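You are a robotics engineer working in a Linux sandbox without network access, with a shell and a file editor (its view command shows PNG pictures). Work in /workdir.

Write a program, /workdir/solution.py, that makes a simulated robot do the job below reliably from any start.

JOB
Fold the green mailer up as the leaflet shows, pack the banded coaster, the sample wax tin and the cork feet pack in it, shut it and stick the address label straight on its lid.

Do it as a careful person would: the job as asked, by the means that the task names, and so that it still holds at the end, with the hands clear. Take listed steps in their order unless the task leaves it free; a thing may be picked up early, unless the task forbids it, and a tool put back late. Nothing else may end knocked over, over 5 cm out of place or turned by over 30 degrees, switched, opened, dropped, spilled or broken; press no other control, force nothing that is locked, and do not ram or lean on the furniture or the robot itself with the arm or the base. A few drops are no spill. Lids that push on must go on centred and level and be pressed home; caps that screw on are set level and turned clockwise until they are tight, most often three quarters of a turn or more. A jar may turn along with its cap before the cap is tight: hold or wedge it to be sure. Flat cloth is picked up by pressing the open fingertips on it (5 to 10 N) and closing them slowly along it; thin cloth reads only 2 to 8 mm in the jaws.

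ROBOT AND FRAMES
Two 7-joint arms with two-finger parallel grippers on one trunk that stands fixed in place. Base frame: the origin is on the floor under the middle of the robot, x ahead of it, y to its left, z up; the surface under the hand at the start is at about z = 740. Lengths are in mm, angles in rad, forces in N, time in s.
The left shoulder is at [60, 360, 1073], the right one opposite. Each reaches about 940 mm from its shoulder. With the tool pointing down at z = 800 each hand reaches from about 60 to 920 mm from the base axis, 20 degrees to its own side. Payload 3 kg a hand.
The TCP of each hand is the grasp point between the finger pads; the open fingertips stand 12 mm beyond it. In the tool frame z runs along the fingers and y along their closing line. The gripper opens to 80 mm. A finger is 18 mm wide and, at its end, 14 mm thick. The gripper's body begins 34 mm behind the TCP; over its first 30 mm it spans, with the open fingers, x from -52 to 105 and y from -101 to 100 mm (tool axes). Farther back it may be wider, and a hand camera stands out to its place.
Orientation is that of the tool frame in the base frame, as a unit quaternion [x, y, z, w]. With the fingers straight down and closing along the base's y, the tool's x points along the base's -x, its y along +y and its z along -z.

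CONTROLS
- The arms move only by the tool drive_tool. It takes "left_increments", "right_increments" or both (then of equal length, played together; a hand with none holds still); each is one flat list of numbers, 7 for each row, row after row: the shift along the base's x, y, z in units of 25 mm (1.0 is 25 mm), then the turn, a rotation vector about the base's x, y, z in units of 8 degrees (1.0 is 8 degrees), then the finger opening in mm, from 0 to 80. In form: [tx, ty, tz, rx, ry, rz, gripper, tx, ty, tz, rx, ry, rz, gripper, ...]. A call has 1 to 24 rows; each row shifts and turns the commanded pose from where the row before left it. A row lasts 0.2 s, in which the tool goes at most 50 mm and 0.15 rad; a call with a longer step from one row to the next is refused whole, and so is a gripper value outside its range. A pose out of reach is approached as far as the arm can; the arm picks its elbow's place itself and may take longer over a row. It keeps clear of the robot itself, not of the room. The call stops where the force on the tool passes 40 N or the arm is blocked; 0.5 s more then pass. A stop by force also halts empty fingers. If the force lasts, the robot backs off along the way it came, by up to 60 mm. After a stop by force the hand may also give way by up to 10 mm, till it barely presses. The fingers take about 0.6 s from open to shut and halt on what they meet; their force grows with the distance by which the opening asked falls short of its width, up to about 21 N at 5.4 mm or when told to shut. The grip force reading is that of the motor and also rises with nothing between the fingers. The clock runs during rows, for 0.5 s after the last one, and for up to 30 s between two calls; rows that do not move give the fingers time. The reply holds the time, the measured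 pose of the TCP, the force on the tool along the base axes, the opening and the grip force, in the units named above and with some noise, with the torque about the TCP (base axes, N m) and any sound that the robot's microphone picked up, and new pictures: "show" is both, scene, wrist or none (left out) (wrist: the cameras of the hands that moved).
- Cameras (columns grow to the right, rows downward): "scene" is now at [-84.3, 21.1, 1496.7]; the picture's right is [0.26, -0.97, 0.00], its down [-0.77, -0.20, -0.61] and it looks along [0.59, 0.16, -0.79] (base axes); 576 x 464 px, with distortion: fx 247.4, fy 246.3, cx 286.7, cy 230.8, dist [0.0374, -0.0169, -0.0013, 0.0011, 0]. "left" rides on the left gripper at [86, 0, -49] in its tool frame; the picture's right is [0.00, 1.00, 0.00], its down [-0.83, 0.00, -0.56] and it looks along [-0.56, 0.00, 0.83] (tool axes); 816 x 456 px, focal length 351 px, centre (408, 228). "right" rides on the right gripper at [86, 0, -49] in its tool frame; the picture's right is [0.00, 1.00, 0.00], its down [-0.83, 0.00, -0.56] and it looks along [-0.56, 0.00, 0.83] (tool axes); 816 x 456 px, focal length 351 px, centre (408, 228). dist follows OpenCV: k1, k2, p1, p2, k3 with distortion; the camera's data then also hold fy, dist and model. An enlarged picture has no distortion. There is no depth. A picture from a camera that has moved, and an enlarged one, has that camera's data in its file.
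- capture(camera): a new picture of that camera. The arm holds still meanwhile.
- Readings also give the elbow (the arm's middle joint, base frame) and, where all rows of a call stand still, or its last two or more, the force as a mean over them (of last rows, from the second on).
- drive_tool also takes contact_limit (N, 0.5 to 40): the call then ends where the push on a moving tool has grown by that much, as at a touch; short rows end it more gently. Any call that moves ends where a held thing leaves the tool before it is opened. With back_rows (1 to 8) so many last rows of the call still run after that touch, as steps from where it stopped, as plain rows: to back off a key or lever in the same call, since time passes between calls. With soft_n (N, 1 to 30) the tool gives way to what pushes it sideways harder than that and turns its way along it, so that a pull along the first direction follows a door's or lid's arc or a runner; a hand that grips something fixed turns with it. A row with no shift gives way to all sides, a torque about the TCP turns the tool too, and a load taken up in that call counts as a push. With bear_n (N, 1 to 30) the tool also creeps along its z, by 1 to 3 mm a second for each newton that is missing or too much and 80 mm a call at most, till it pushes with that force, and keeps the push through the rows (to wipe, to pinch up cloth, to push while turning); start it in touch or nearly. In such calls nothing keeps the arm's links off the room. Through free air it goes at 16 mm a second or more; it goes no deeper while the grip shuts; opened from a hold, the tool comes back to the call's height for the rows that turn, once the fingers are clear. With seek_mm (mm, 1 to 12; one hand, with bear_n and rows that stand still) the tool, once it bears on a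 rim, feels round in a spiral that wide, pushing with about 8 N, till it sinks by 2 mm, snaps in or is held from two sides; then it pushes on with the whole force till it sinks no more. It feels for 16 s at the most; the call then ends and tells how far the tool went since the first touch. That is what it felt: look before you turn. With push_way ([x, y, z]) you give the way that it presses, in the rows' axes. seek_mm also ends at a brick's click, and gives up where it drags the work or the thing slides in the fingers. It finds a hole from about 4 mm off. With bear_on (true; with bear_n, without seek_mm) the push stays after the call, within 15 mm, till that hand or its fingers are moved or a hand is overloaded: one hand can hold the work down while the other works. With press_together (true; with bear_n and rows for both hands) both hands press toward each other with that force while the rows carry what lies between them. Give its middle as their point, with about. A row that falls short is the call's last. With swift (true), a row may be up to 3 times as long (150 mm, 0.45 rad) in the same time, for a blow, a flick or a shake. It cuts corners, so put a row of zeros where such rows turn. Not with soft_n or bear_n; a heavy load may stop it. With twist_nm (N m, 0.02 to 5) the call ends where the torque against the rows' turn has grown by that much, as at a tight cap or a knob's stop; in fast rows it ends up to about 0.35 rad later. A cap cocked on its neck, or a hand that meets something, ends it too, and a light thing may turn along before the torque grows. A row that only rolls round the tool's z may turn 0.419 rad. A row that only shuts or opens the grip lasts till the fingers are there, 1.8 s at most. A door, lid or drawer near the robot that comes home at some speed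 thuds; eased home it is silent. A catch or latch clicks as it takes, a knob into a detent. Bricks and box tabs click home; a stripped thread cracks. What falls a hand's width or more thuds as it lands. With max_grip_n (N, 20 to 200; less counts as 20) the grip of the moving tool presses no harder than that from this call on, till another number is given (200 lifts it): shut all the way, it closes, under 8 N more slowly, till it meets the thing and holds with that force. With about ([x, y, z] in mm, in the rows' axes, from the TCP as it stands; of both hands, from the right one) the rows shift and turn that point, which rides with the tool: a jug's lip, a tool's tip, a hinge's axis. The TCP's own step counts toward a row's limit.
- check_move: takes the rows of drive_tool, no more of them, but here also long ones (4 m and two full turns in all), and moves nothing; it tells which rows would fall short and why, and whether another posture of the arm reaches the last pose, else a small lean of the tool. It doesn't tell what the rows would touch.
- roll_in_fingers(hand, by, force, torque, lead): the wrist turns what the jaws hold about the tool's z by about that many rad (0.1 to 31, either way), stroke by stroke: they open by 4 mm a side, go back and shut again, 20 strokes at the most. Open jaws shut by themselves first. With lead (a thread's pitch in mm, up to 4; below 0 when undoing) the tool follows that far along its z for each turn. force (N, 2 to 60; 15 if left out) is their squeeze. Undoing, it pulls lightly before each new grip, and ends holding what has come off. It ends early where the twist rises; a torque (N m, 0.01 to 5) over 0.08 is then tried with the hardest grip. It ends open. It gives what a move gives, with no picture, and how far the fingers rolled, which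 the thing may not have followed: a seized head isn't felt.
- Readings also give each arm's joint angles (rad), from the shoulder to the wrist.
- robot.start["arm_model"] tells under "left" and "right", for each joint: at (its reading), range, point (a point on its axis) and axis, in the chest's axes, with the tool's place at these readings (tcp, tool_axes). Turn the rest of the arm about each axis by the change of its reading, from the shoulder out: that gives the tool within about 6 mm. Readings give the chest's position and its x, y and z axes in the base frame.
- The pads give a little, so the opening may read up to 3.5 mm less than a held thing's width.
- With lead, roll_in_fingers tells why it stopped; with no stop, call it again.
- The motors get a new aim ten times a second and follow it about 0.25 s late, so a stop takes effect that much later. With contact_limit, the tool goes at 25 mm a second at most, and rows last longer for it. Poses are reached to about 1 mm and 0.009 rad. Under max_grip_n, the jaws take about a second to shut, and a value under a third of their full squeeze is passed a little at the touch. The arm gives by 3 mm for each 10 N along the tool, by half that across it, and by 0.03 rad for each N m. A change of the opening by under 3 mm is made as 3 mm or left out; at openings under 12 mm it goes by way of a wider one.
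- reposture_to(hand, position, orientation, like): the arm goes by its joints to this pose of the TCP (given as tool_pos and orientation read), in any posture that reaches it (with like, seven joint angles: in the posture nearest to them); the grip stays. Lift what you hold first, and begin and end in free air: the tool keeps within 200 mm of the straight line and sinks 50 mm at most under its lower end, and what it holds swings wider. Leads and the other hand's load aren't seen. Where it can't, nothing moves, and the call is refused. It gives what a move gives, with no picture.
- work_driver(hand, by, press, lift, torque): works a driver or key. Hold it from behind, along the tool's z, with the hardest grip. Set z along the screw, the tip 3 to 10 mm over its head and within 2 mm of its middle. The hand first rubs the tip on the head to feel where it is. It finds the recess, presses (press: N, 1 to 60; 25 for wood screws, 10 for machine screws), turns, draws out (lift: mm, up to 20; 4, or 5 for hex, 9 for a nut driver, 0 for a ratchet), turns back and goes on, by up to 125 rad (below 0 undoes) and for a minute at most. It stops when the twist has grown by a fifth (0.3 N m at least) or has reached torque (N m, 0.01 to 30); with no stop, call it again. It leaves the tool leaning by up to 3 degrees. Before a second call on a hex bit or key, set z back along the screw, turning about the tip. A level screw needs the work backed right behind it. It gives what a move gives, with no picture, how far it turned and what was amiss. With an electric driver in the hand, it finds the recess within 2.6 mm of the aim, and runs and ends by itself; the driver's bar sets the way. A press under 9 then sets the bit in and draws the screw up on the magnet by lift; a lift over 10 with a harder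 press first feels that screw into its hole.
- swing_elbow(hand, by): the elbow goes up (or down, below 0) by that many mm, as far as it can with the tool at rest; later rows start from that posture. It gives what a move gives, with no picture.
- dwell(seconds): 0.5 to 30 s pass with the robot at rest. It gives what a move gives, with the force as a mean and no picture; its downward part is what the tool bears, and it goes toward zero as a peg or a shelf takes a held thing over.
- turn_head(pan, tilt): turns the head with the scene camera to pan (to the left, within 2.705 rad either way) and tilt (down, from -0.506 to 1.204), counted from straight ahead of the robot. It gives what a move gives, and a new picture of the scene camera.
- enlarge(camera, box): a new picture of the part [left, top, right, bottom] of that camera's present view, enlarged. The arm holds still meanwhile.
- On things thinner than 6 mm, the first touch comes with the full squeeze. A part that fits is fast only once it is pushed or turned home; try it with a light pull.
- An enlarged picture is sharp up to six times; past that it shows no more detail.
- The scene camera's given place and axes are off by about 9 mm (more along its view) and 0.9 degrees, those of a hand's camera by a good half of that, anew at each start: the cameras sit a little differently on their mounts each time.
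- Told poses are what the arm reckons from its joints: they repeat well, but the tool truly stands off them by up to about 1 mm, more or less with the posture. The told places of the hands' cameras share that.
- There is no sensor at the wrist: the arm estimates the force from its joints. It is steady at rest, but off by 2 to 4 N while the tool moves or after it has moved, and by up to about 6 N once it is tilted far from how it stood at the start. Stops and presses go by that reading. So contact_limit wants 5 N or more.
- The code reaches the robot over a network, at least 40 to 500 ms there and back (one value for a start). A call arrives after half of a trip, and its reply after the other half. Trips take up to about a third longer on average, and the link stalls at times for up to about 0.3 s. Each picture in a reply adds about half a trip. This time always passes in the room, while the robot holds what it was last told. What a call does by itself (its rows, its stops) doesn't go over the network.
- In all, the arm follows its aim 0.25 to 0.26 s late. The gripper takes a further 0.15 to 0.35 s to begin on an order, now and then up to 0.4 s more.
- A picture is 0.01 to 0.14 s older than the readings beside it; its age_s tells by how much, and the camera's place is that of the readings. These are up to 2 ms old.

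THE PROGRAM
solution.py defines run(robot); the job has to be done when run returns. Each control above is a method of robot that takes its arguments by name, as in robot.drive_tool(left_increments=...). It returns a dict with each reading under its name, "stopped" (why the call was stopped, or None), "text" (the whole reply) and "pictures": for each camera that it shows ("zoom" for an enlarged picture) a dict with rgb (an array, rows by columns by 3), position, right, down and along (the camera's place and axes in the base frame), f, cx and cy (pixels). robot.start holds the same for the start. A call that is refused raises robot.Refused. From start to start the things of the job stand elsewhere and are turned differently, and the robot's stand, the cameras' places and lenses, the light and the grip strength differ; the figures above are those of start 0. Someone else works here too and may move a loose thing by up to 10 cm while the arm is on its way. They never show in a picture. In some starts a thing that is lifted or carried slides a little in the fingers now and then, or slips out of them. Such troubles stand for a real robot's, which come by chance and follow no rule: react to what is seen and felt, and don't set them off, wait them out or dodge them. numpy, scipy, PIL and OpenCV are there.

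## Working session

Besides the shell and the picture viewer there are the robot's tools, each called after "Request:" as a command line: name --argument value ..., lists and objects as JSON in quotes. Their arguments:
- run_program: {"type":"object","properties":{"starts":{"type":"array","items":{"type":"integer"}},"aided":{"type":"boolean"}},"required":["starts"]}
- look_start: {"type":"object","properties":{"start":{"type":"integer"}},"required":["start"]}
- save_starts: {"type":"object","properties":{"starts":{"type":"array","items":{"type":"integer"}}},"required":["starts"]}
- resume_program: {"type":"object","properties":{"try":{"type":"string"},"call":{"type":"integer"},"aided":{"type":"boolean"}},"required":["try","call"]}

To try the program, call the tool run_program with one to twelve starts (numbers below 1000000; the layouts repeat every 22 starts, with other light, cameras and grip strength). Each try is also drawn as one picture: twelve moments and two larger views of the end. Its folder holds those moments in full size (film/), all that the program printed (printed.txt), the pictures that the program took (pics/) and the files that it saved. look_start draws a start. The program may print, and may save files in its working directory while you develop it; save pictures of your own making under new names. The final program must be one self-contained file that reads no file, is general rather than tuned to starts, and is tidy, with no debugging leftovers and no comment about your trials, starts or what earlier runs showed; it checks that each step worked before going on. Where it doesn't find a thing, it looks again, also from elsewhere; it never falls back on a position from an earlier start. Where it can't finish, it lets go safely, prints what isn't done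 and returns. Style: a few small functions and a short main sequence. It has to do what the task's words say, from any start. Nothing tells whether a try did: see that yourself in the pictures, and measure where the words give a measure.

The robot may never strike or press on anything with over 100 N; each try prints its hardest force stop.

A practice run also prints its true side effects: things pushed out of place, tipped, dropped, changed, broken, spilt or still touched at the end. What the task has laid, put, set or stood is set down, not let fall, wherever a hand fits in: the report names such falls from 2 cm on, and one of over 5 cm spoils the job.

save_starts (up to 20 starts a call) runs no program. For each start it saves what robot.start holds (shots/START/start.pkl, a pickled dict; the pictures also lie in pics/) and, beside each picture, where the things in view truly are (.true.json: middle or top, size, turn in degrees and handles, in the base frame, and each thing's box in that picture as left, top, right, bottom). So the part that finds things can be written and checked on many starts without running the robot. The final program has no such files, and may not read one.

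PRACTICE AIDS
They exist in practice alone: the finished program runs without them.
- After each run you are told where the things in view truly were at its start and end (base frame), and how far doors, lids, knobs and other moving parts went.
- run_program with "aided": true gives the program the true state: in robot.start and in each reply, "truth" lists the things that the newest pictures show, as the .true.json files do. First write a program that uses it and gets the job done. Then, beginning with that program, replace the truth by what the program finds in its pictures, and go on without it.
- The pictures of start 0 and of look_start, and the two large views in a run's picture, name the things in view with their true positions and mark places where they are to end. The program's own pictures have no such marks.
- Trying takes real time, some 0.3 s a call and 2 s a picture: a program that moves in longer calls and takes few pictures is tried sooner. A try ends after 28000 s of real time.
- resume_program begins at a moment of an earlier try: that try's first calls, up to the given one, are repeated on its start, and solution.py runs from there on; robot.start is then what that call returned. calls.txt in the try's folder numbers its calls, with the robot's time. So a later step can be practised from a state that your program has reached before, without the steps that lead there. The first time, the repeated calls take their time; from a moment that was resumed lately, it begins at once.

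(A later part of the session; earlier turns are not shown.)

```bash
cd /workdir; cat src/b_model.py src/b_eyes.py
```

```text
# ---------------------------------------------------------------- shapes

# Each panel of the blank with its parent and its outline, which begins and ends on its crease.
SPINE = {
    'base': (None, [(103.2, -63.8), (103.2, 63.8)]),
    'front': ('base', [(-100.5, -63.8), (-100.5, -130.2), (-10.5, -130.2), (-6, -121.5)]),
    'back': ('base', [(100.5, 63.8), (100.5, 131.7)]),
    'lid': ('back', [(92.3, 131.7), (92.3, 256.1)]),
    'tuck': ('lid', [(87.5, 256.1), (87.5, 298), (80, 312), (66, 317.5)])}
EAR = [(99.8, 67.5), (157, 67.5), (159.8, 70.5), (159.8, 113), (135, 126), (99.8, 128.5)]
FLAPS = {
    'front_ear': ('front', [(u, -v) for u, v in EAR[::-1]]),
    'back_ear': ('back', EAR),
    'outer': ('base', [(103.2, -65.5), (170.2, -65.5), (170.2, 65.5), (103.2, 65.5)]),
    'top': ('outer', [(170.2, -61.5), (177.2, -61.5), (177.2, 61.5), (170.2, 61.5)]),
    'inner': ('top', [(177.2, -61.5), (242.3, -58.5), (243.2, -40), (242, 0), (243.2, 40), (242.3, 58.5),
                      (177.2, 61.5)]),
    'wing': ('lid', [(92.2, 134), (105, 137), (120, 146), (135, 163), (150, 188), (150, 229), (92.2, 250)])}


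def mirrored(outline):
    return [(-u, v) for u, v in outline[::-1]]


def part(name, side):
    return name, side * (name in FLAPS)


PANELS = {(name, 0): ((parent, 0), half + mirrored(half)) for name, (parent, half) in SPINE.items()}
PANELS.update({(name, side): (part(parent, side), outline if side == RIGHT else mirrored(outline))
               for side in HAND for name, (parent, outline) in FLAPS.items()})
CREASES = list(PANELS)[1:]


def mailer_faces(box, angles):
    """Both faces of each panel, counterclockwise as seen from outside the card."""
    moves, faces = {}, []
    for key, (parent, outline) in PANELS.items():
        points = np.c_[outline, [1.45] * len(outline)]
        turn, shift = moves.get(parent, (box.turn, box.origin))
        spin = rot(points[0] - points[-1], angles.get(key, 0))
        turn, shift = moves[key] = turn @ spin, shift + turn @ (points[0] - spin @ points[0])
        points = points @ turn.T + shift
        faces += [points + 1.45 * turn[:, 2], points[::-1] - 1.45 * turn[:, 2]]
    return faces


def block(width, depth, half_height, lift=0):
    corners = vec((1, -1, 0), (1, 1, 0), (-1, 1, 0), (-1, -1, 0)) * (width / 2, depth / 2, 0) + (0, 0, lift)
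    low, high = corners - (0, 0, half_height), corners + (0, 0, half_height)
    return [high] + [vec(low[k - 1], low[k], high[k], high[k - 1]) for k in range(4)]


def disc(radius):
    return [radius * vec(*[(cos(angle), sin(angle), 0) for angle in range(0, 360, 15)])]


Look = namedtuple('Look', 'image layers height size blur swing least')
LOOKS = {
    'coaster': Look('dark', [(1, block(60, 80, 8)), (0, block(12, 95, 41.5, 49.5))], 8, 62, 15, 45, 0.55),
    'lying coaster': Look('plain', [(1, block(95, 95, 6))], 6, 62, 20, 18, 0.5),
    'tin': Look('gleam', [(0.6, disc(22.3)), (-0.5, disc(19.5))], 16, 30, 4.5, 0, 0.42),
    'cork': Look('red', [(1, block(36, 70, 8))], 8, 50, 20, 90, 0.55),
    'label': Look('white', [(1, block(76, 114, 0))], 75, 78, 20, 45, 0.7)}


# ---------------------------------------------------------------- pictures

WOOD = vec(156, 126, 88)


class View:
    """A picture; errors holds each camera's shift (mm) and turn (degrees) off its told place."""

    def __init__(self, picture, camera, errors):
        self.camera, self.errors, self.focus = camera, errors, picture['f']
        self.position, self.middle = vec(*picture['position']), vec(picture['cx'], picture['cy'])
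        self.axes = np.column_stack([picture['right'], picture['down'], picture['along']])
        rgb = cv2.GaussianBlur(picture['rgb'].astype(np.float32), (0, 0), 0.8) + 6
        table = (rgb[..., 0] > 1.05 * rgb[..., 1]) & (rgb[..., 0] > 1.4 * rgb[..., 2])
        if table.mean() > 0.05:
            rgb *= WOOD / np.median(rgb[table], axis=0)
        red, green, blue = rgb.transpose(2, 0, 1)
        tint, warmth = np.log(green / red), np.log(red / blue)
        self.level = green - red
        self.gleam = np.log(blue / WOOD[2])
        self.green = (tint > 0.2) & (green > blue + 2)
        self.plain = tint < 0.1
        self.wood = (abs(tint + 0.25) < 0.17) & (warmth > 0.36)
        self.red = (tint < -0.62) & (red > 70)
        self.dark = (warmth < 0.3) & (red < 85) & ~self.green
        self.white = (blue > 125) & ~self.green

    def local(self, points):
        error = self.errors[self.camera]
        turn = self.axes @ Rotation.from_rotvec(error[3:], degrees=True).as_matrix()
        return (points - self.position - self.axes @ error[:3]) @ turn

    def flatten(self, local):
        return self.middle + self.focus * local[..., :2] / np.maximum(local[..., 2:], 5)

    def project(self, points):
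        return self.flatten(self.local(points))

    def shows(self, face):
        corners = self.local(face)
        return corners[:, 2].min() > 15 and np.cross(corners, np.roll(corners, -1, 0)).sum(0) @ corners[0] < 0

    def silhouette(self, faces):
        mask = np.zeros(self.level.shape, np.uint8)
        for face in filter(self.shows, faces):
            cv2.fillPoly(mask, [np.int32(self.project(face) * 8)], 1, shift=3)
        return mask

    def misfit(self, faces):
        """How far (mm2) the card reaches out of the faces, and the table into them."""
        scale, mask = self.focus / self.local(faces[0][0])[2], self.silhouette(faces)
        margin, area = np.ones((2 * int(3 * scale) + 1,) * 2), 0
        for colour, own in ((self.green, mask), (self.wood, 1 - mask)):
            patches = cv2.morphologyEx(np.uint8(colour), cv2.MORPH_OPEN, margin)
            pieces = cv2.connectedComponents(patches)[1]
            area += (np.isin(pieces, np.unique(pieces[own & patches > 0])) & (cv2.dilate(own, margin) == 0)).sum()
        return area / scale ** 2

    @staticmethod
    def sample(image, pixels):
        return cv2.remap(image.astype(np.float32), pixels.astype(np.float32), None, cv2.INTER_LINEAR)

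    def roomiest(self, place):
        """The place turned so that there is most bare table on both sides of it."""
        spots = np.dstack(np.meshgrid((-54, -46, -38, 38, 46, 54), (-18, 0, 18), 0))
        return max((place.moved((0, 0, 0), turn) for turn in (0, 30, -30, 60, -60, 90)),
                   key=lambda option: self.sample(self.wood, self.project(option.at(spots))).sum().round())

    def edges(self, faces, reach):
        """Where green meets wood near the outline of the faces.

        Gives the points of the outline as blends of the corners, and for each its pixel and normal.
        """
        corners, blends, first = np.vstack(faces), [], 0
        for face in faces:
            for k in range(len(face) * self.shows(face)):
                count = int(np.linalg.norm(face[k] - face[k - 1]) / 6)
                blends += [(first + (k - 1) % len(face), first + k, (n + 0.5) / count) for n in range(count)]
            first += len(face)
        start, end, share = np.array(blends + [(0, 1, 0)]).T
        blends = np.zeros((len(share), len(corners)))
        blends[range(len(share)), start.astype(int)], blends[range(len(share)), end.astype(int)] = 1 - share, share
        local, flat = self.local(blends @ corners), self.project(corners)
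        pixels, scale = self.flatten(local), self.focus / np.maximum(local[:, 2:], 15)
        normals = (flat[end.astype(int)] - flat[start.astype(int)])[:, ::-1] * (-1, 1)
        normals /= np.linalg.norm(normals, axis=1, keepdims=True) + 1e-6
        steps = np.arange(-reach - 4, reach + 4.1, 0.5)
        lines = pixels[:, None] + (normals * scale)[:, None] * steps[:, None]
        covered = self.sample(self.silhouette(faces), lines)
        level, green, wood = (self.sample(image, lines) for image in (self.level, self.green, self.wood))
        drop = (level[:, :-4] - level[:, 4:])[:, 6:-6]
        best = (drop * green[:, 2:-14] * wood[:, 14:-2] / (1 + (steps[8:-8] / reach) ** 2)).argmax(1) + 8
        rows = np.arange(len(best))[:, None]
        near = best[:, None] + np.arange(-6, 7)
        profile = level[rows, near]
        inside = np.clip((profile - profile[:, -1:]) / np.maximum(profile[:, :1] - profile[:, -1:], 1), 0, 1)
        offset = steps[best] + 0.5 * (inside.sum(1) - 6.5)
        good = (green[rows, near[:, :1]] * wood[rows, near[:, -1:]] > 0.5).all(1) \
            & (covered[:, (steps > 3) & (steps < 5)].max(1) < 0.5) & (covered[:, steps == -3][:, 0] > 0.5)
        return blends[good], (pixels + normals * scale * offset[:, None])[good], (normals / scale)[good]


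def fit_mailer(views, box, angles, loose=(), calibrate=False):
    """The place and the crease angles, and the cameras' errors if asked, that put the outline on the edges."""
    errors = views[0].errors
    guess = np.r_[box.origin[:2], box.yaw, [angles[key] for key in CREASES]]
    spread = np.r_[10, 10, 3, [0.01 if calibrate else 2 if key in loose else 0.8 if angles[key] else 0.4 for key in CREASES]]
    if calibrate:
        guess = np.r_[guess, np.zeros(18)]
        spread = np.r_[spread, 3, 3, 6, 0.3, 0.3, 0.3, [1.5, 1.5, 4, 0.15, 0.15, 0.15] * 2]

    def faces(numbers):
        if calibrate:
            errors.update(zip(('scene', 'left', 'right'), numbers[-18:].reshape(3, 6)))
        return mailer_faces(Frame.flat(*numbers[:3]), dict(zip(CREASES, numbers[3:])))

    def misses(numbers):
        corners = np.vstack(faces(numbers))
        return np.concatenate([((view.project(blends @ corners) - pixels) * normals).sum(1)
                               for view, (blends, pixels, normals) in zip(views, edges)])

    numbers = guess.copy()
    for reach in (14, 10, 6, 4, 3, 2):
        edges = [view.edges(faces(numbers), reach) for view in views]
        miss = misses(numbers)
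        rates = np.column_stack([(misses(numbers + step) - miss) / 0.01 for step in 0.01 * np.diag(spread)])
        change = np.zeros(len(numbers))
        for _ in range(6):
            weights = 1 / (1 + ((miss + rates @ change) / (0.25 * reach)) ** 2)
            normal = (rates.T * weights) @ rates + np.eye(len(numbers))
            change = -np.linalg.solve(normal, (rates.T * weights) @ miss + (numbers - guess) / spread)
        numbers = numbers + change * spread
    faces(numbers)
    return Frame.flat(*numbers[:3]), dict(zip(CREASES, numbers[3:]))


def search(view, image, layers, place, turns, reach, size, step, blur):
    """The place near a given one where a thing's drawing matches the image best, both cast on its plane.

    The drawing is made of layers: (shade, faces in the thing's frame).
    """
    def contrast(picture):
        return picture - cv2.GaussianBlur(picture, (0, 0), blur / step)

    inner, outer = int(size / step), int((size + reach) / step)
    grid = np.dstack([*np.mgrid[-outer:outer + 1, -outer:outer + 1] * step, np.zeros((2 * outer + 1,) * 2)])
    plan, eye = contrast(view.sample(image, view.project(place.at(grid)))), place.local(view.position)
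    plan[::2] += 0.02  # a faint grain keeps blank parts from matching by chance
    found = []
    for turn in turns:
        drawing = np.zeros((6 * inner + 3,) * 2, np.float32)
        for shade, faces in layers:
            for face in faces:
                rays = face @ rot(UP, turn).T - eye
                cast = eye - rays * eye[2] / np.minimum(rays[:, 2:], -20)
                cv2.fillPoly(drawing, [np.int32(np.round(3 * (cast[:, 1::-1] / step + inner) + 1))], shade)
        pattern = contrast(cv2.resize(drawing, (2 * inner + 1,) * 2, interpolation=cv2.INTER_AREA))
        _, score, _, (column, row) = cv2.minMaxLoc(cv2.matchTemplate(plan, pattern, cv2.TM_CCOEFF_NORMED))
        found.append((score, turn, grid[row + inner, column + inner]))
    score, turn, shift = max(found, key=lambda item: item[0])
    return place.moved(shift, turn), score


def spot(view, name, place, reach, swing):
    """Where a loose thing is in a picture, and how well it matches (up to 1)."""
    look = LOOKS[name]

    def match(guess, reach, step, notch):
        turns = notch * np.arange(-(swing // notch), swing // notch + 1)
        return search(view, getattr(view, look.image), look.layers, guess, turns, reach, look.size, step, look.blur)

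    tall = look.layers[-1][1][0][0, 2]
    count = int(reach * tall / np.linalg.norm(view.position - place.origin) / 10) + 1
    tiles = (np.arange(count) * 2 + 1) * reach / count - reach
    place, score = max((match(place.moved((u, v, 0)), reach / count + 3, 1.5, 9) for u in tiles for v in tiles),
                       key=lambda item: item[1])
    for step, notch in ((1.5, 4), (1, 1.5), (0.7, 0.5)):
        swing = min(swing, 4 * notch)
        place, score = match(place, 10 * step, step, notch)
    return place, score


class Eyes:
    """Keeps track of the mailer and finds the loose things."""

    def __init__(self, rig):
        self.rig, self.robot = rig, rig.robot
        self.errors = {camera: np.zeros(6) for camera in ('scene', 'left', 'right')}
        self.wide = View(self.robot.turn_head(pan=0.05, tilt=0.92)['pictures']['scene'], 'scene', self.errors)
        self.box, self.angles, self.seen, self.places = None, dict.fromkeys(CREASES, 0), {}, {}

    def overview(self, middle, radius):
        """An enlarged picture of the scene camera."""
        ring = self.wide.project(middle + disc(radius)[0])
        window = np.clip([ring.min(0), ring.max(0)], 0, self.wide.level.shape[::-1])
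        reply = self.robot.enlarge(camera='scene', box=window.astype(int).ravel().tolist())
        return View(reply['pictures']['zoom'], 'scene', self.errors)

    def closeup(self, side):
        return View(self.robot.capture(camera=HAND[side])['pictures'][HAND[side]], HAND[side], self.errors)

    def seek(self, view, place, reach, swing):
        """The mailer's rough place, and how well it matches."""
        shape = mailer_faces(Frame(np.zeros(3), np.eye(3)), self.angles)
        return search(view, view.green, [(1, shape)], place, range(-swing, swing + 1, 5), reach, 340, 5, 60)

    def calibrate(self, views):
        """Find the cameras' errors on the flat blank, from a scene picture and some of the hands."""
        told = self.box
        box = fit_mailer(views[1:], self.seek(views[1], told, 50, 0)[0], self.angles)[0]
        true, seen = views[0].local(box.origin), views[0].local(told.origin)
        right, down = np.degrees(true[:2] / true[2] - seen[:2] / seen[2])
        self.errors['scene'] = vec(0, 0, 0, -down, right, 0)
        self.box = fit_mailer(views, box, self.angles, calibrate=True)[0]

    def sweep(self, view, box, keys):
        """The crease angles, of which these are tried far and wide."""
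        angles = dict(self.angles)
        for key in keys:
            options = [{**angles, key: angles[key] + change} for change in sorted(range(-48, 49, 6), key=abs)]
            misfits = [view.misfit(mailer_faces(box, option)) for option in options]
            angles = next(option for option, misfit in zip(options, misfits) if misfit < min(misfits) + 60)
        return angles

    def locate(self, side=RIGHT, **angles):
        """Measure the mailer anew; the angles are those expected of the creases that were worked."""
        angles = {part(name, side): angle for name, angle in angles.items()}
        self.angles.update(angles)
        views = [self.overview(self.box.at((0, 70, 30)), 330)]
        views += [self.closeup(hand) for hand in HAND if self.rig.pose(hand)[0][2] < 1000]
        fits, guess = [], (self.box, self.angles)
        for stage in range(4):
            fit = fit_mailer(views, *guess, angles)
            fits.append((views[0].misfit(mailer_faces(*fit)), fit))
            misfit, (box, fitted) = min(fits, key=lambda item: item[0])
            if misfit < 250:
                break
            if stage == 1:
                guess = self.seek(views[0], self.seek(views[0], box, 130, 30)[0], 30, 5)[0], self.angles
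            else:
                guess = box, self.sweep(views[0], box, [key for key in CREASES if key in angles or self.angles[key]])
        self.box, self.seen = box, fitted
        self.angles.update({key: fitted[key] for key in angles if angles[key] not in (0, 90)})
        if misfit > 2500:
            raise Snag('the mailer does not look as it should')
        return box

    def demand(self, side=RIGHT, **least):
        for name, angle in least.items():
            if self.seen[part(name, side)] < angle:
                raise Snag('the %s is not folded far enough' % name.replace('_', ' '))

    def recheck(self):
        """Make sure that the mailer is still where it was."""
        before = self.box
        if np.linalg.norm(self.locate().at((0, -130, 0)) - before.at((0, -130, 0))) > 4:
            raise Snag('the mailer has moved')

    def find(self, name):
        """Search the table for a loose thing with the scene camera, then with a hand's."""
        look = LOOKS[name]
        areas = [Frame.flat(540, y, -90).moved((0, 0, look.height)) for y in (330, 0, -330)]
        for close in (False, True):
            for area in areas[::-1] if name == 'label' else areas:
                if close:
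                    side = LEFT if area.origin[1] >= 0 else RIGHT
                    self.rig.enter(side, [area.pose((0, -20, 340 - look.height), DOWN, FRONT)])
                    view = self.closeup(side)
                    self.rig.park(side)
                else:
                    view = self.overview(area.origin, 380)
                place, score = spot(view, name, area, 380, look.swing)
                if score > look.least:
                    self.places[name] = place = place.moved((0, 0, -look.height))
                    return place if look.swing else view.roomiest(place)
        raise Snag('the %s was not found' % name)

    def refine(self, name, place):
        """The thing's place as the left hand sees it from nearby."""
        look, view = LOOKS[name], self.closeup(LEFT)
        for reach in (20, 130):
            found, score = spot(view, name, place.moved((0, 0, look.height)), reach, look.swing)
            if score > look.least + 0.12:
                self.places[name] = found.moved((0, 0, -look.height))
                return self.places[name]
        raise Snag('the %s is not where it was' % name)

    def confirm(self, name, place):
        look = LOOKS[name]
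        found, score = spot(self.closeup(LEFT), name, place.moved((0, 0, look.height)), 25, min(18, look.swing))
        print('CONFIRM', name, score, place.local(found.origin), found.yaw - place.yaw)
        return found


def survey(rig, eyes):
    """Find the flat blank, and look at it with both hands to learn how the cameras truly sit."""
    for error in eyes.errors.values():
        error[:] = 0
    middle = Frame.flat(480, 40, -90)
    views = [eyes.overview(middle.at((0, 90, 0)), 460)]
    box, score = eyes.seek(views[0], middle, 220, 45)
    if score < 0.55:
        raise Snag('the blank was not found')
    eyes.box = box = fit_mailer(views, box, eyes.angles)[0]
    for side in HAND:
        poses = [box.on(side).pose(point, DOWN, camera, 80) for point, camera in
                 (((150, -20, 200), FRONT), ((-50, -20, 200), FRONT), ((70, 130, 190), OUT), ((80, -40, 120), OUT))]
        rig.enter(side, poses)
        for pose in poses:
            rig.go(side, [pose] + STILL)
            views.append(eyes.closeup(side))
        rig.park(side)
    eyes.recheck()
    eyes.calibrate(views)
```

```bash
cd /workdir; cat src/hook.py src/w.py src/t.py src/mock_eyes.py mk.sh res.sh log.sh mock.sh; ls dev; ls shots; ls runs | tail -5
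```

```text
import sys, pickle, os
from PIL import Image
np.set_printoptions(precision=1, suppress=True, linewidth=200)
class Dev:
    """stands between the program and the robot: logs, keeps truth and pictures"""
    def __init__(s, robot):
        s.robot = robot; s.Refused = robot.Refused; s.mock = getattr(robot, 'mock', 0) is True; s.calls = 0; s.n = 0; s.things = {}; s.views = []; s.zs = 0; s.pics = []; s.box = None
        s.log = open('log.txt', 'w', buffering=1); sys.stdout = s.log
        s.start = robot.start
        if 'time' not in s.start: s.start = dict(robot.dwell(seconds=0.5)); s.calls = 1
        s.start = dict(s.start, arm_model=robot.start.get('arm_model') or ARM_MODEL); s.r = s.start; s.note(s.start)
    def note(s, r):
        s.n += 1
        if 'time' in r: s.r = r
        for x in r.get('truth') or []: s.things[x['name'].replace('green mailer ', '')] = dict(x, t=s.n)
    def where(s):
        f = sys._getframe(2); out = []
        while f and f.f_code.co_name not in ('run', '_run', 'main'):
            if 'self' not in f.f_locals and 's' not in f.f_locals and f.f_code.co_name not in ('attempt', '<lambda>', 'work', 'g', 'resumed'): out.append((f.f_code.co_name, f.f_lineno - f.f_code.co_firstlineno))
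            f = f.f_back
        return out
    def __getattr__(s, name):
        def call(**kw):
            w = s.where(); tag = '/'.join(n for n, _ in w[::-1][:2]) + (':%d' % w[::-1][:2][-1][1] if w else '')
            if s.mock: s.robot.tag = tag
            try: r = getattr(s.robot, name)(**kw)
            except s.Refused as e: print('REFUSED', tag, name, str(e)[:120], np.round(kw.get('like', 0), 2).tolist()); raise
            s.calls += 1; s.note(r)
            if name == 'turn_head': s.scene = r['pictures']['scene']
            if name in ('capture', 'enlarge'): s.pics.append((kw['camera'], list(r['pictures'].values())[0]))
            if name in ('drive_tool', 'reposture_to'):
                extra = [l[:170] for l in r['text'].split('\n') if l and not l.startswith(('time', 'left_', 'right_', 'chest', 'head', 'left joints', 'right joints', 'stops so', 'truth'))]
                if extra: print('#%d NOTE' % s.calls, tag, extra)
                if not s.mock:
                    k = s.calls; watch = name == 'drive_tool' and (r['stopped'] or any(n in WATCH for n, _ in w))
                    if watch: s.snap('scene')
                    print('%s%d' % ('#' if watch else '~', k), tag, s.line(watch), '\t', r['left_joint angles'], r['right_joint angles'])
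                    if watch and EYES and EYES.box and (r['stopped'] or any(n in ZOOM or '%s:%d' % (n, l) in ZOOM for n, l in w)): s.zoom(tag)
            return r
        return call
    def line(s, truth=True):
        r = s.r; M = s.box.turn if s.box else np.eye(3); out = ''
        if truth:
            t = s.things.get('green mailer', {})
            out = '| ' + s.angles() + ' | %s %s %s%s' % ([int(x) for x in t.get('centre', [])], t.get('yaw'), t.get('tilt'), '' if t.get('t') == s.n else '?')
        return out + ''.join(' %s %s %s' % (h[0].upper(), (M.T @ r[h + '_contact_force']).round().astype(int), r[h + '_grip_width']) for h in HAND.values())
    def angles(s):
        T = s.things
        for w, k in (('back wall', 'left back ear'), ('back wall', 'right back ear'), ('front wall', 'left front ear'), ('front wall', 'right front ear')):
            e = T.get(k)
            if e and e['t'] == s.n and T.get(w, {}).get('t') != s.n and T['green mailer']['tilt'] < 2:
                a = vec(*e['axis']); a *= np.sign(a[2]); a = rot(UP, -T['green mailer']['yaw']) @ a; T[w] = dict(now=np.degrees(np.arctan2(a[2], a[1] * (1 if 'back' in w else -1))), t=s.n)
        return ' '.join(''.join(w[0] for w in k.split()).upper() + '=%.0f' % v['now'] for k, v in sorted(T.items()) if 'now' in v and v['t'] == s.n and abs(v['now']) > 1.5)
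    def snap(s, cam, box=None):
        r = s.robot.enlarge(camera=cam, box=box) if box else s.robot.capture(camera=cam); s.calls += 1; s.note(r)
        if cam == 'scene' and not box: s.scene = r['pictures'][cam]
        return r['pictures']['zoom' if box else cam]
    def window(s, half):
        p = s.scene; d = EYES.box.origin + (30, 0, 50) - p['position']; z = d @ p['along']
        x, y = p['cx'] + p['f'] * (d @ p['right']) / z, p['cy'] + p['f'] * (d @ p['down']) / z
        return [int(x - half * 1.24), int(y - half), int(x + half * 1.24), int(y + half)]
    def zoom(s, name):
        im = s.snap('scene', s.window(75))['rgb'].copy(); s.zs += 1; cv2.putText(im, name, (5, 22), 0, 0.6, (255, 255, 0), 2); Image.fromarray(im).save('z%02d.png' % s.zs)
    def true_box(s, prior):
        T = {k: v for k, v in s.things.items() if s.mock or v['t'] > s.fresh}; A = []; B = []; t = T.get('green mailer'); yaw = t['yaw'] if t else None
        if t and t['tilt'] < 3: A.append((0, 0)); B.append(t['centre'][:2])
        for k, a in {'left outer wall': (-103.2, 0), 'right outer wall': (103.2, 0), 'front wall': (0, -63.8), 'back wall': (0, 63.8)}.items():
            if 'pivot' in T.get(k, {}): A.append(a); B.append(T[k]['pivot'][:2])
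        if len(A) < 2 and yaw is None or not A: return None
        A = np.array(A, float); B = np.array(B, float); a = A - A.mean(0); b = B - B.mean(0)
        if len(A) > 1:
            y = np.degrees(np.arctan2((a[:, 0] * b[:, 1] - a[:, 1] * b[:, 0]).sum(), (a * b).sum())); yaw = y if yaw is None else np.clip(y, yaw - 0.5, yaw + 0.5)
        s.box = Frame.flat(*(B.mean(0) - rot(UP, yaw)[:2, :2] @ A.mean(0)), yaw)
        return s.box
EYES = None; TRIES = 3; RESUME = None
NAME = {k: (('', 'right ', 'left ')[k[1]] + dict(front='front wall', back='back wall', lid='lid', tuck='tuck flap', front_ear='front ear', back_ear='back ear', outer='outer wall', top='wall top', inner='inner wall', wing='lid wing')[k[0]]) for k in CREASES}
def state_of(e): return dict(errors={k: v.round(3).tolist() for k, v in e.errors.items()}, box=e.box and [*map(float, e.box.origin[:2].round(2)), round(float(e.box.yaw), 2)], angles={k: round(float(v), 1) for k, v in e.angles.items()}, places={k: [*map(float, p.origin[:2].round(1)), round(float(p.yaw), 1)] for k, p in e.places.items()})
def spy(name):
    f = getattr(Eyes, name)
    def g(e, *a, **kw):
        D = DEV; D.pics = []; D.fresh = n0 = D.n; k = D.calls; before = state_of(e); w = D.where(); tag = '/'.join(n for n, _ in w[::-1][:2]); res = None; text = ''
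        try: res = f(e, *a, **kw); return res
        finally:
            T = {a: b for a, b in D.things.items() if b['t'] > n0}
            if name == 'locate':
                t = D.true_box(None); D.box = e.box; text = 'at %s ' % state_of(e)['box']
                if t: text += 'err %s ' % np.r_[t.local(e.box.origin)[:2], e.box.yaw - t.yaw]
                text += 'mis %.0f ' % View(D.pics[0][1], 'scene', e.errors).misfit(mailer_faces(e.box, e.seen))
                for c in CREASES:
                    tr = T.get(NAME[c], {}).get('now')
                    if (abs(e.seen[c]) > 3 or abs(tr or 0) > 3) and not (abs(e.seen[c] - 90) < 4 and abs((tr or 90) - 90) < 3 and c[0] not in ('wing', 'lid', 'tuck', 'front', 'back')): text += ''.join(w[0] for w in NAME[c].split()).upper() + ('=%.0f' % e.seen[c] if tr is None else '%.0f' % tr + ('(%.0f)' % e.seen[c] if abs(tr - e.seen[c]) > 3 else '')) + ' '
            elif res is not None and name != 'confirm':
                t = T.get(dict(coaster='coaster stand', tin='sample wax tin', cork='cork feet pack', label='address label')[a[0]]); text = '%s %s %.0f' % (a[0], res.origin[:2], res.yaw)
                if t: text += ' err %s %.1f' % (res.origin[:2] - t['centre'][:2], (res.yaw - t['yaw'] + 45) % 90 - 45)
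            print('@%d' % k, tag, name, text)
            D.views.append(dict(call=k, fn=name, args=[x if not isinstance(x, Frame) else [*x.origin[:2], x.yaw] for x in a], kw=kw, before=before, where=w, things=T, r={a: b for a, b in D.r.items() if a not in ('pictures', 'truth', 'text')},
                pics=[(c, dict(p, rgb=cv2.imencode('.png', p['rgb'])[1])) for c, p in D.pics]))
            pickle.dump(D.views, open('views.pkl', 'wb'))
    setattr(Eyes, name, g)
for _n in ('locate', 'find', 'refine', 'confirm'): spy(_n)
_attempt = attempt
def attempt(rig, eyes, step, details):
    global EYES
    EYES = eyes; k = [i for i, x in enumerate(STEPS) if x[1] is step and list(x[2:]) == list(details)][0]; count = [0]
    print('STEP %d call %d t=%.0f' % (k, DEV.calls, DEV.r['time']), step.__name__, '\t', state_of(eyes))
    def work(*a):
        count[0] += 1
        try: return step(*a)
        except Snag as e:
            if eyes.box: DEV.snap('scene'); print('SNAG', DEV.calls, e, DEV.line()); DEV.zoom('snag')
            if count[0] >= TRIES: raise Quit()
            raise
    return _attempt(rig, eyes, step if step is survey else work, details)
class Quit(Exception): pass
def resumed(robot):
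    global EYES
    k, S = RESUME; rig = Rig(robot); EYES = e = Eyes(rig)
    e.errors.update({a: vec(*b) for a, b in S['errors'].items()}); e.box = Frame.flat(*S['box']); e.angles = S['angles']; e.places = {a: Frame.flat(*b) for a, b in S['places'].items()}
    for _, step, *details in STEPS[k:]:
        if not attempt(rig, e, step, details): return
_run = run
def run(robot):
    global DEV
    DEV = Dev(robot)
    try: (main if 'main' in globals() else resumed if RESUME else _run)(DEV)
    except Quit: pass
    print('END t=%.0f calls=%d' % (DEV.r['time'], DEV.calls))
WATCH = ZOOM = ()
ARM_MODEL={'left': {'at': [0.02251, -0.51714, -0.01833, 2.57995, -0.01012, 1.07896, 0.01187], 'range': [[-2.86234, 2.86234], [-1.72788, 1.72788], [-2.86234, 2.86234], [0.10472, 3.03687], [-2.86234, 2.86234], [-0.57596, 3.12414], [-3.64774, 2.07694]], 'point': [[60.0, 360.0, 0.0], [60.0, 360.0, 0.0], [-96.2, 363.5, 274.7], [-24.5, 363.4, 315.5], [352.9, 359.9, 206.8], [352.9, 359.9, 206.8], [440.9, 358.9, 99.7]], 'axis': [[0.0, 0.0, -1.0], [0.0225, 0.9997, 0.0], [0.4942, -0.0111, -0.8693], [0.0066, 0.9999, -0.009], [-0.8813, 0.0101, 0.4724], [0.0113, 0.9999, -0.0001], [0.0001, 0.0001, 1.0]], 'slides': [False, False, False, False, False, False, False], 'tcp': [440.9, 358.9, -0.3], 'tool_axes': [[-1.0, -0.0005, 0.0001], [-0.0005, 1.0, -0.0001], [-0.0001, -0.0001, -1.0]]}, 'right': {'at': [0.40823, 0.44733, 0.08133, 1.41564, -0.03665, 1.28002, 0.49236], 'range': [[-2.86234, 2.86234], [-1.72788, 1.72788], [-2.86234, 2.86234], [0.10472, 3.03687], [-2.86234, 2.86234], [-0.57596, 3.12414], [-3.64774, 2.07694]], 'point': [[60.0, -360.0, 0.0], [60.0, -360.0, 0.0], [185.4, -305.7, 284.9], [250.8, -270.1, 249.3], [597.3, -87.8, 218.3], [597.3, -87.8, 218.3], [674.9, -46.2, 111.3]], 'axis': [[0.0, 0.0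, 1.0], [-0.3971, 0.9178, 0.0], [0.397, 0.1717, 0.9016], [-0.4629, 0.8857, 0.0351], [0.8444, 0.4527, -0.2866], [-0.4725, 0.8813, 0.0], [0.0, 0.0, -1.0]], 'slides': [False, False, False, False, False, False, False], 'tcp': [674.9, -46.2, 11.3], 'tool_axes': [[-1.0, 0.0002, 0.0], [0.0002, 1.0, 0.0], [0.0, 0.0, -1.0]]}}
TRIES = 1
WATCH = ()
del STEPS[2:]
WATCH = ('roll_over', 'pin', 'has_card')
ZOOM = ('roll_over:7', 'roll_over:8', 'has_card')

import sys
class Eyes:
    def __init__(s, rig):
        s.rig = rig; T = s.T = rig.robot.T; m = T['green mailer']; s.box = Frame.flat(*m['centre'][:2], m['yaw']); s.angles = dict.fromkeys(CREASES, 0); s.places = {}
    def locate(s, side=RIGHT, **a): s.angles.update({part(n, side): v for n, v in a.items()}); return s.box
    def demand(s, *a, **k): pass
    def recheck(s): pass
    def find(s, name):
        t = s.T[dict(coaster='coaster stand', tin='sample wax tin', cork='cork feet pack', label='address label')[name]]
        yaw = -90 if name == 'tin' else (t['yaw'] + 180) % 180 - 180
        s.places[name] = Frame.flat(*t['centre'][:2], yaw); return s.places[name]
    def refine(s, name, place): return place
    def confirm(s, name, place): return place
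class Tagged:
    def __init__(s, m): s.m = m
    def __getattr__(s, n):
        f = sys._getframe(1); out = []
        while f and f.f_code.co_name not in ('run', '_run', 'main'):
            if 'self' not in f.f_locals and 's' not in f.f_locals and f.f_code.co_name not in ('attempt', '<lambda>'): out.append((f.f_code.co_name, f.f_lineno - f.f_code.co_firstlineno))
            f = f.f_back
        w = out[::-1][:2]
        s.m.tag = STAGE + '/'.join(n for n, _ in w) + (':%d' % w[-1][1] if w else '')
        return getattr(s.m, n)
STAGE = ''
def run(robot):
    global STAGE
    rig = Rig(Tagged(robot)); let_go(rig); eyes = Eyes(rig); eyes.find('coaster')
    for k, (_, step, *d) in enumerate(STEPS):
        if k in robot.steps:
            STAGE = '%d.' % k; step(rig, eyes, *d)
#!/bin/bash
# usage: mk.sh [extra files]  (dev build);  mk.sh final
cd /workdir/src
if [ "$1" = final ]; then cat a_base.py b_model.py b_eyes.py c_steps.py > /workdir/solution.py; else cat a_base.py b_model.py b_eyes.py c_steps.py hook.py "$@" > /workdir/solution.py; fi
python3 -m py_compile /workdir/solution.py
#!/bin/bash
# res.sh RUNDIR-prefix STEP [extra]: dev build that resumes at that step; prints the call
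d=$(ls -d /workdir/runs/$1* | head -1); l=$(grep "^STEP $2 " $d/log.txt | tail -1)
echo "RESUME = ($2, $(echo "$l" | cut -f2))" > /workdir/src/r.py; shift; shift; /workdir/mk.sh w.py r.py "$@"
n=$(grep '^END' $d/log.txt | sed -E 's/.*calls=//'); c=$(echo "$l" | cut -d' ' -f4); t=$(tail -1 $d/calls.txt | cut -d' ' -f1)
echo $(basename $d) call $((c + t - n))
#!/bin/bash
# log.sh [n-th last runs] [width] [pattern]
for d in $(ls -d /workdir/runs/* | tail -${1:-1}); do echo $d; grep -v '^~' $d/log.txt | cut -f1 | grep -E "${3:-.}" | sed -E 's/prepare_side/prep/g; s/raise_walls/rw/g; s/first_wall/w1/g; s/second_wall/w2/g; s/crease_/c_/g' | cut -c1-${2:-200}; done
#!/bin/bash
# mock.sh layouts|all steps
OMP_NUM_THREADS=1 python3 /workdir/dev/mock.py "${1:-all}" $2 | sed -E 's/prepare_side\/?//g; s/raise_walls\/?//g; s/first_wall\/?//g; s/second_wall\/?//g; s/crease_/c_/g' | grep -v '^$'
arm.py
cal.py
data.py
e1.py
e2.py
e3.py
e4.py
e5.py
e6.py
f1.py
f2.py
f3.py
f4.py
f5.py
g1.py
g2.py
g3.py
geo.py
h1.py
h2.py
i1.py
i2.py
i3.py
i4.py
i5.py
i6.py
i7.py
i8.py
j1.py
j2.py
j3.py
k0.py
k1.py
k2.py
k3.py
k4.py
k5.py
k6.py
k7.py
k8.py
k9.py
kin.py
l2.sh
last.sh
lay.py
lb.py
ld.py
lib0.py
lib1.py
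look.py
m1.py
m2.py
m3.py
m4.py
m5.py
m6.py
m7.py
mk.sh
mock.py
n1.py
n2.py
n3.py
n4.py
pk.py
pl.py
plan.py
rect.py
sheet.py
st.py
survey.py
sw.py
t1.py
t2.py
things.py
v1.py
v2.py
v3.py
v4.py
v5.py
v6.py
v7.py
v8.py
v9.py
vdata.py
vs.py
0
1
10
11
2
3
4
5
6
7
8
9
123_start6
124_start0
124_start10
124_start6
125_start10
```

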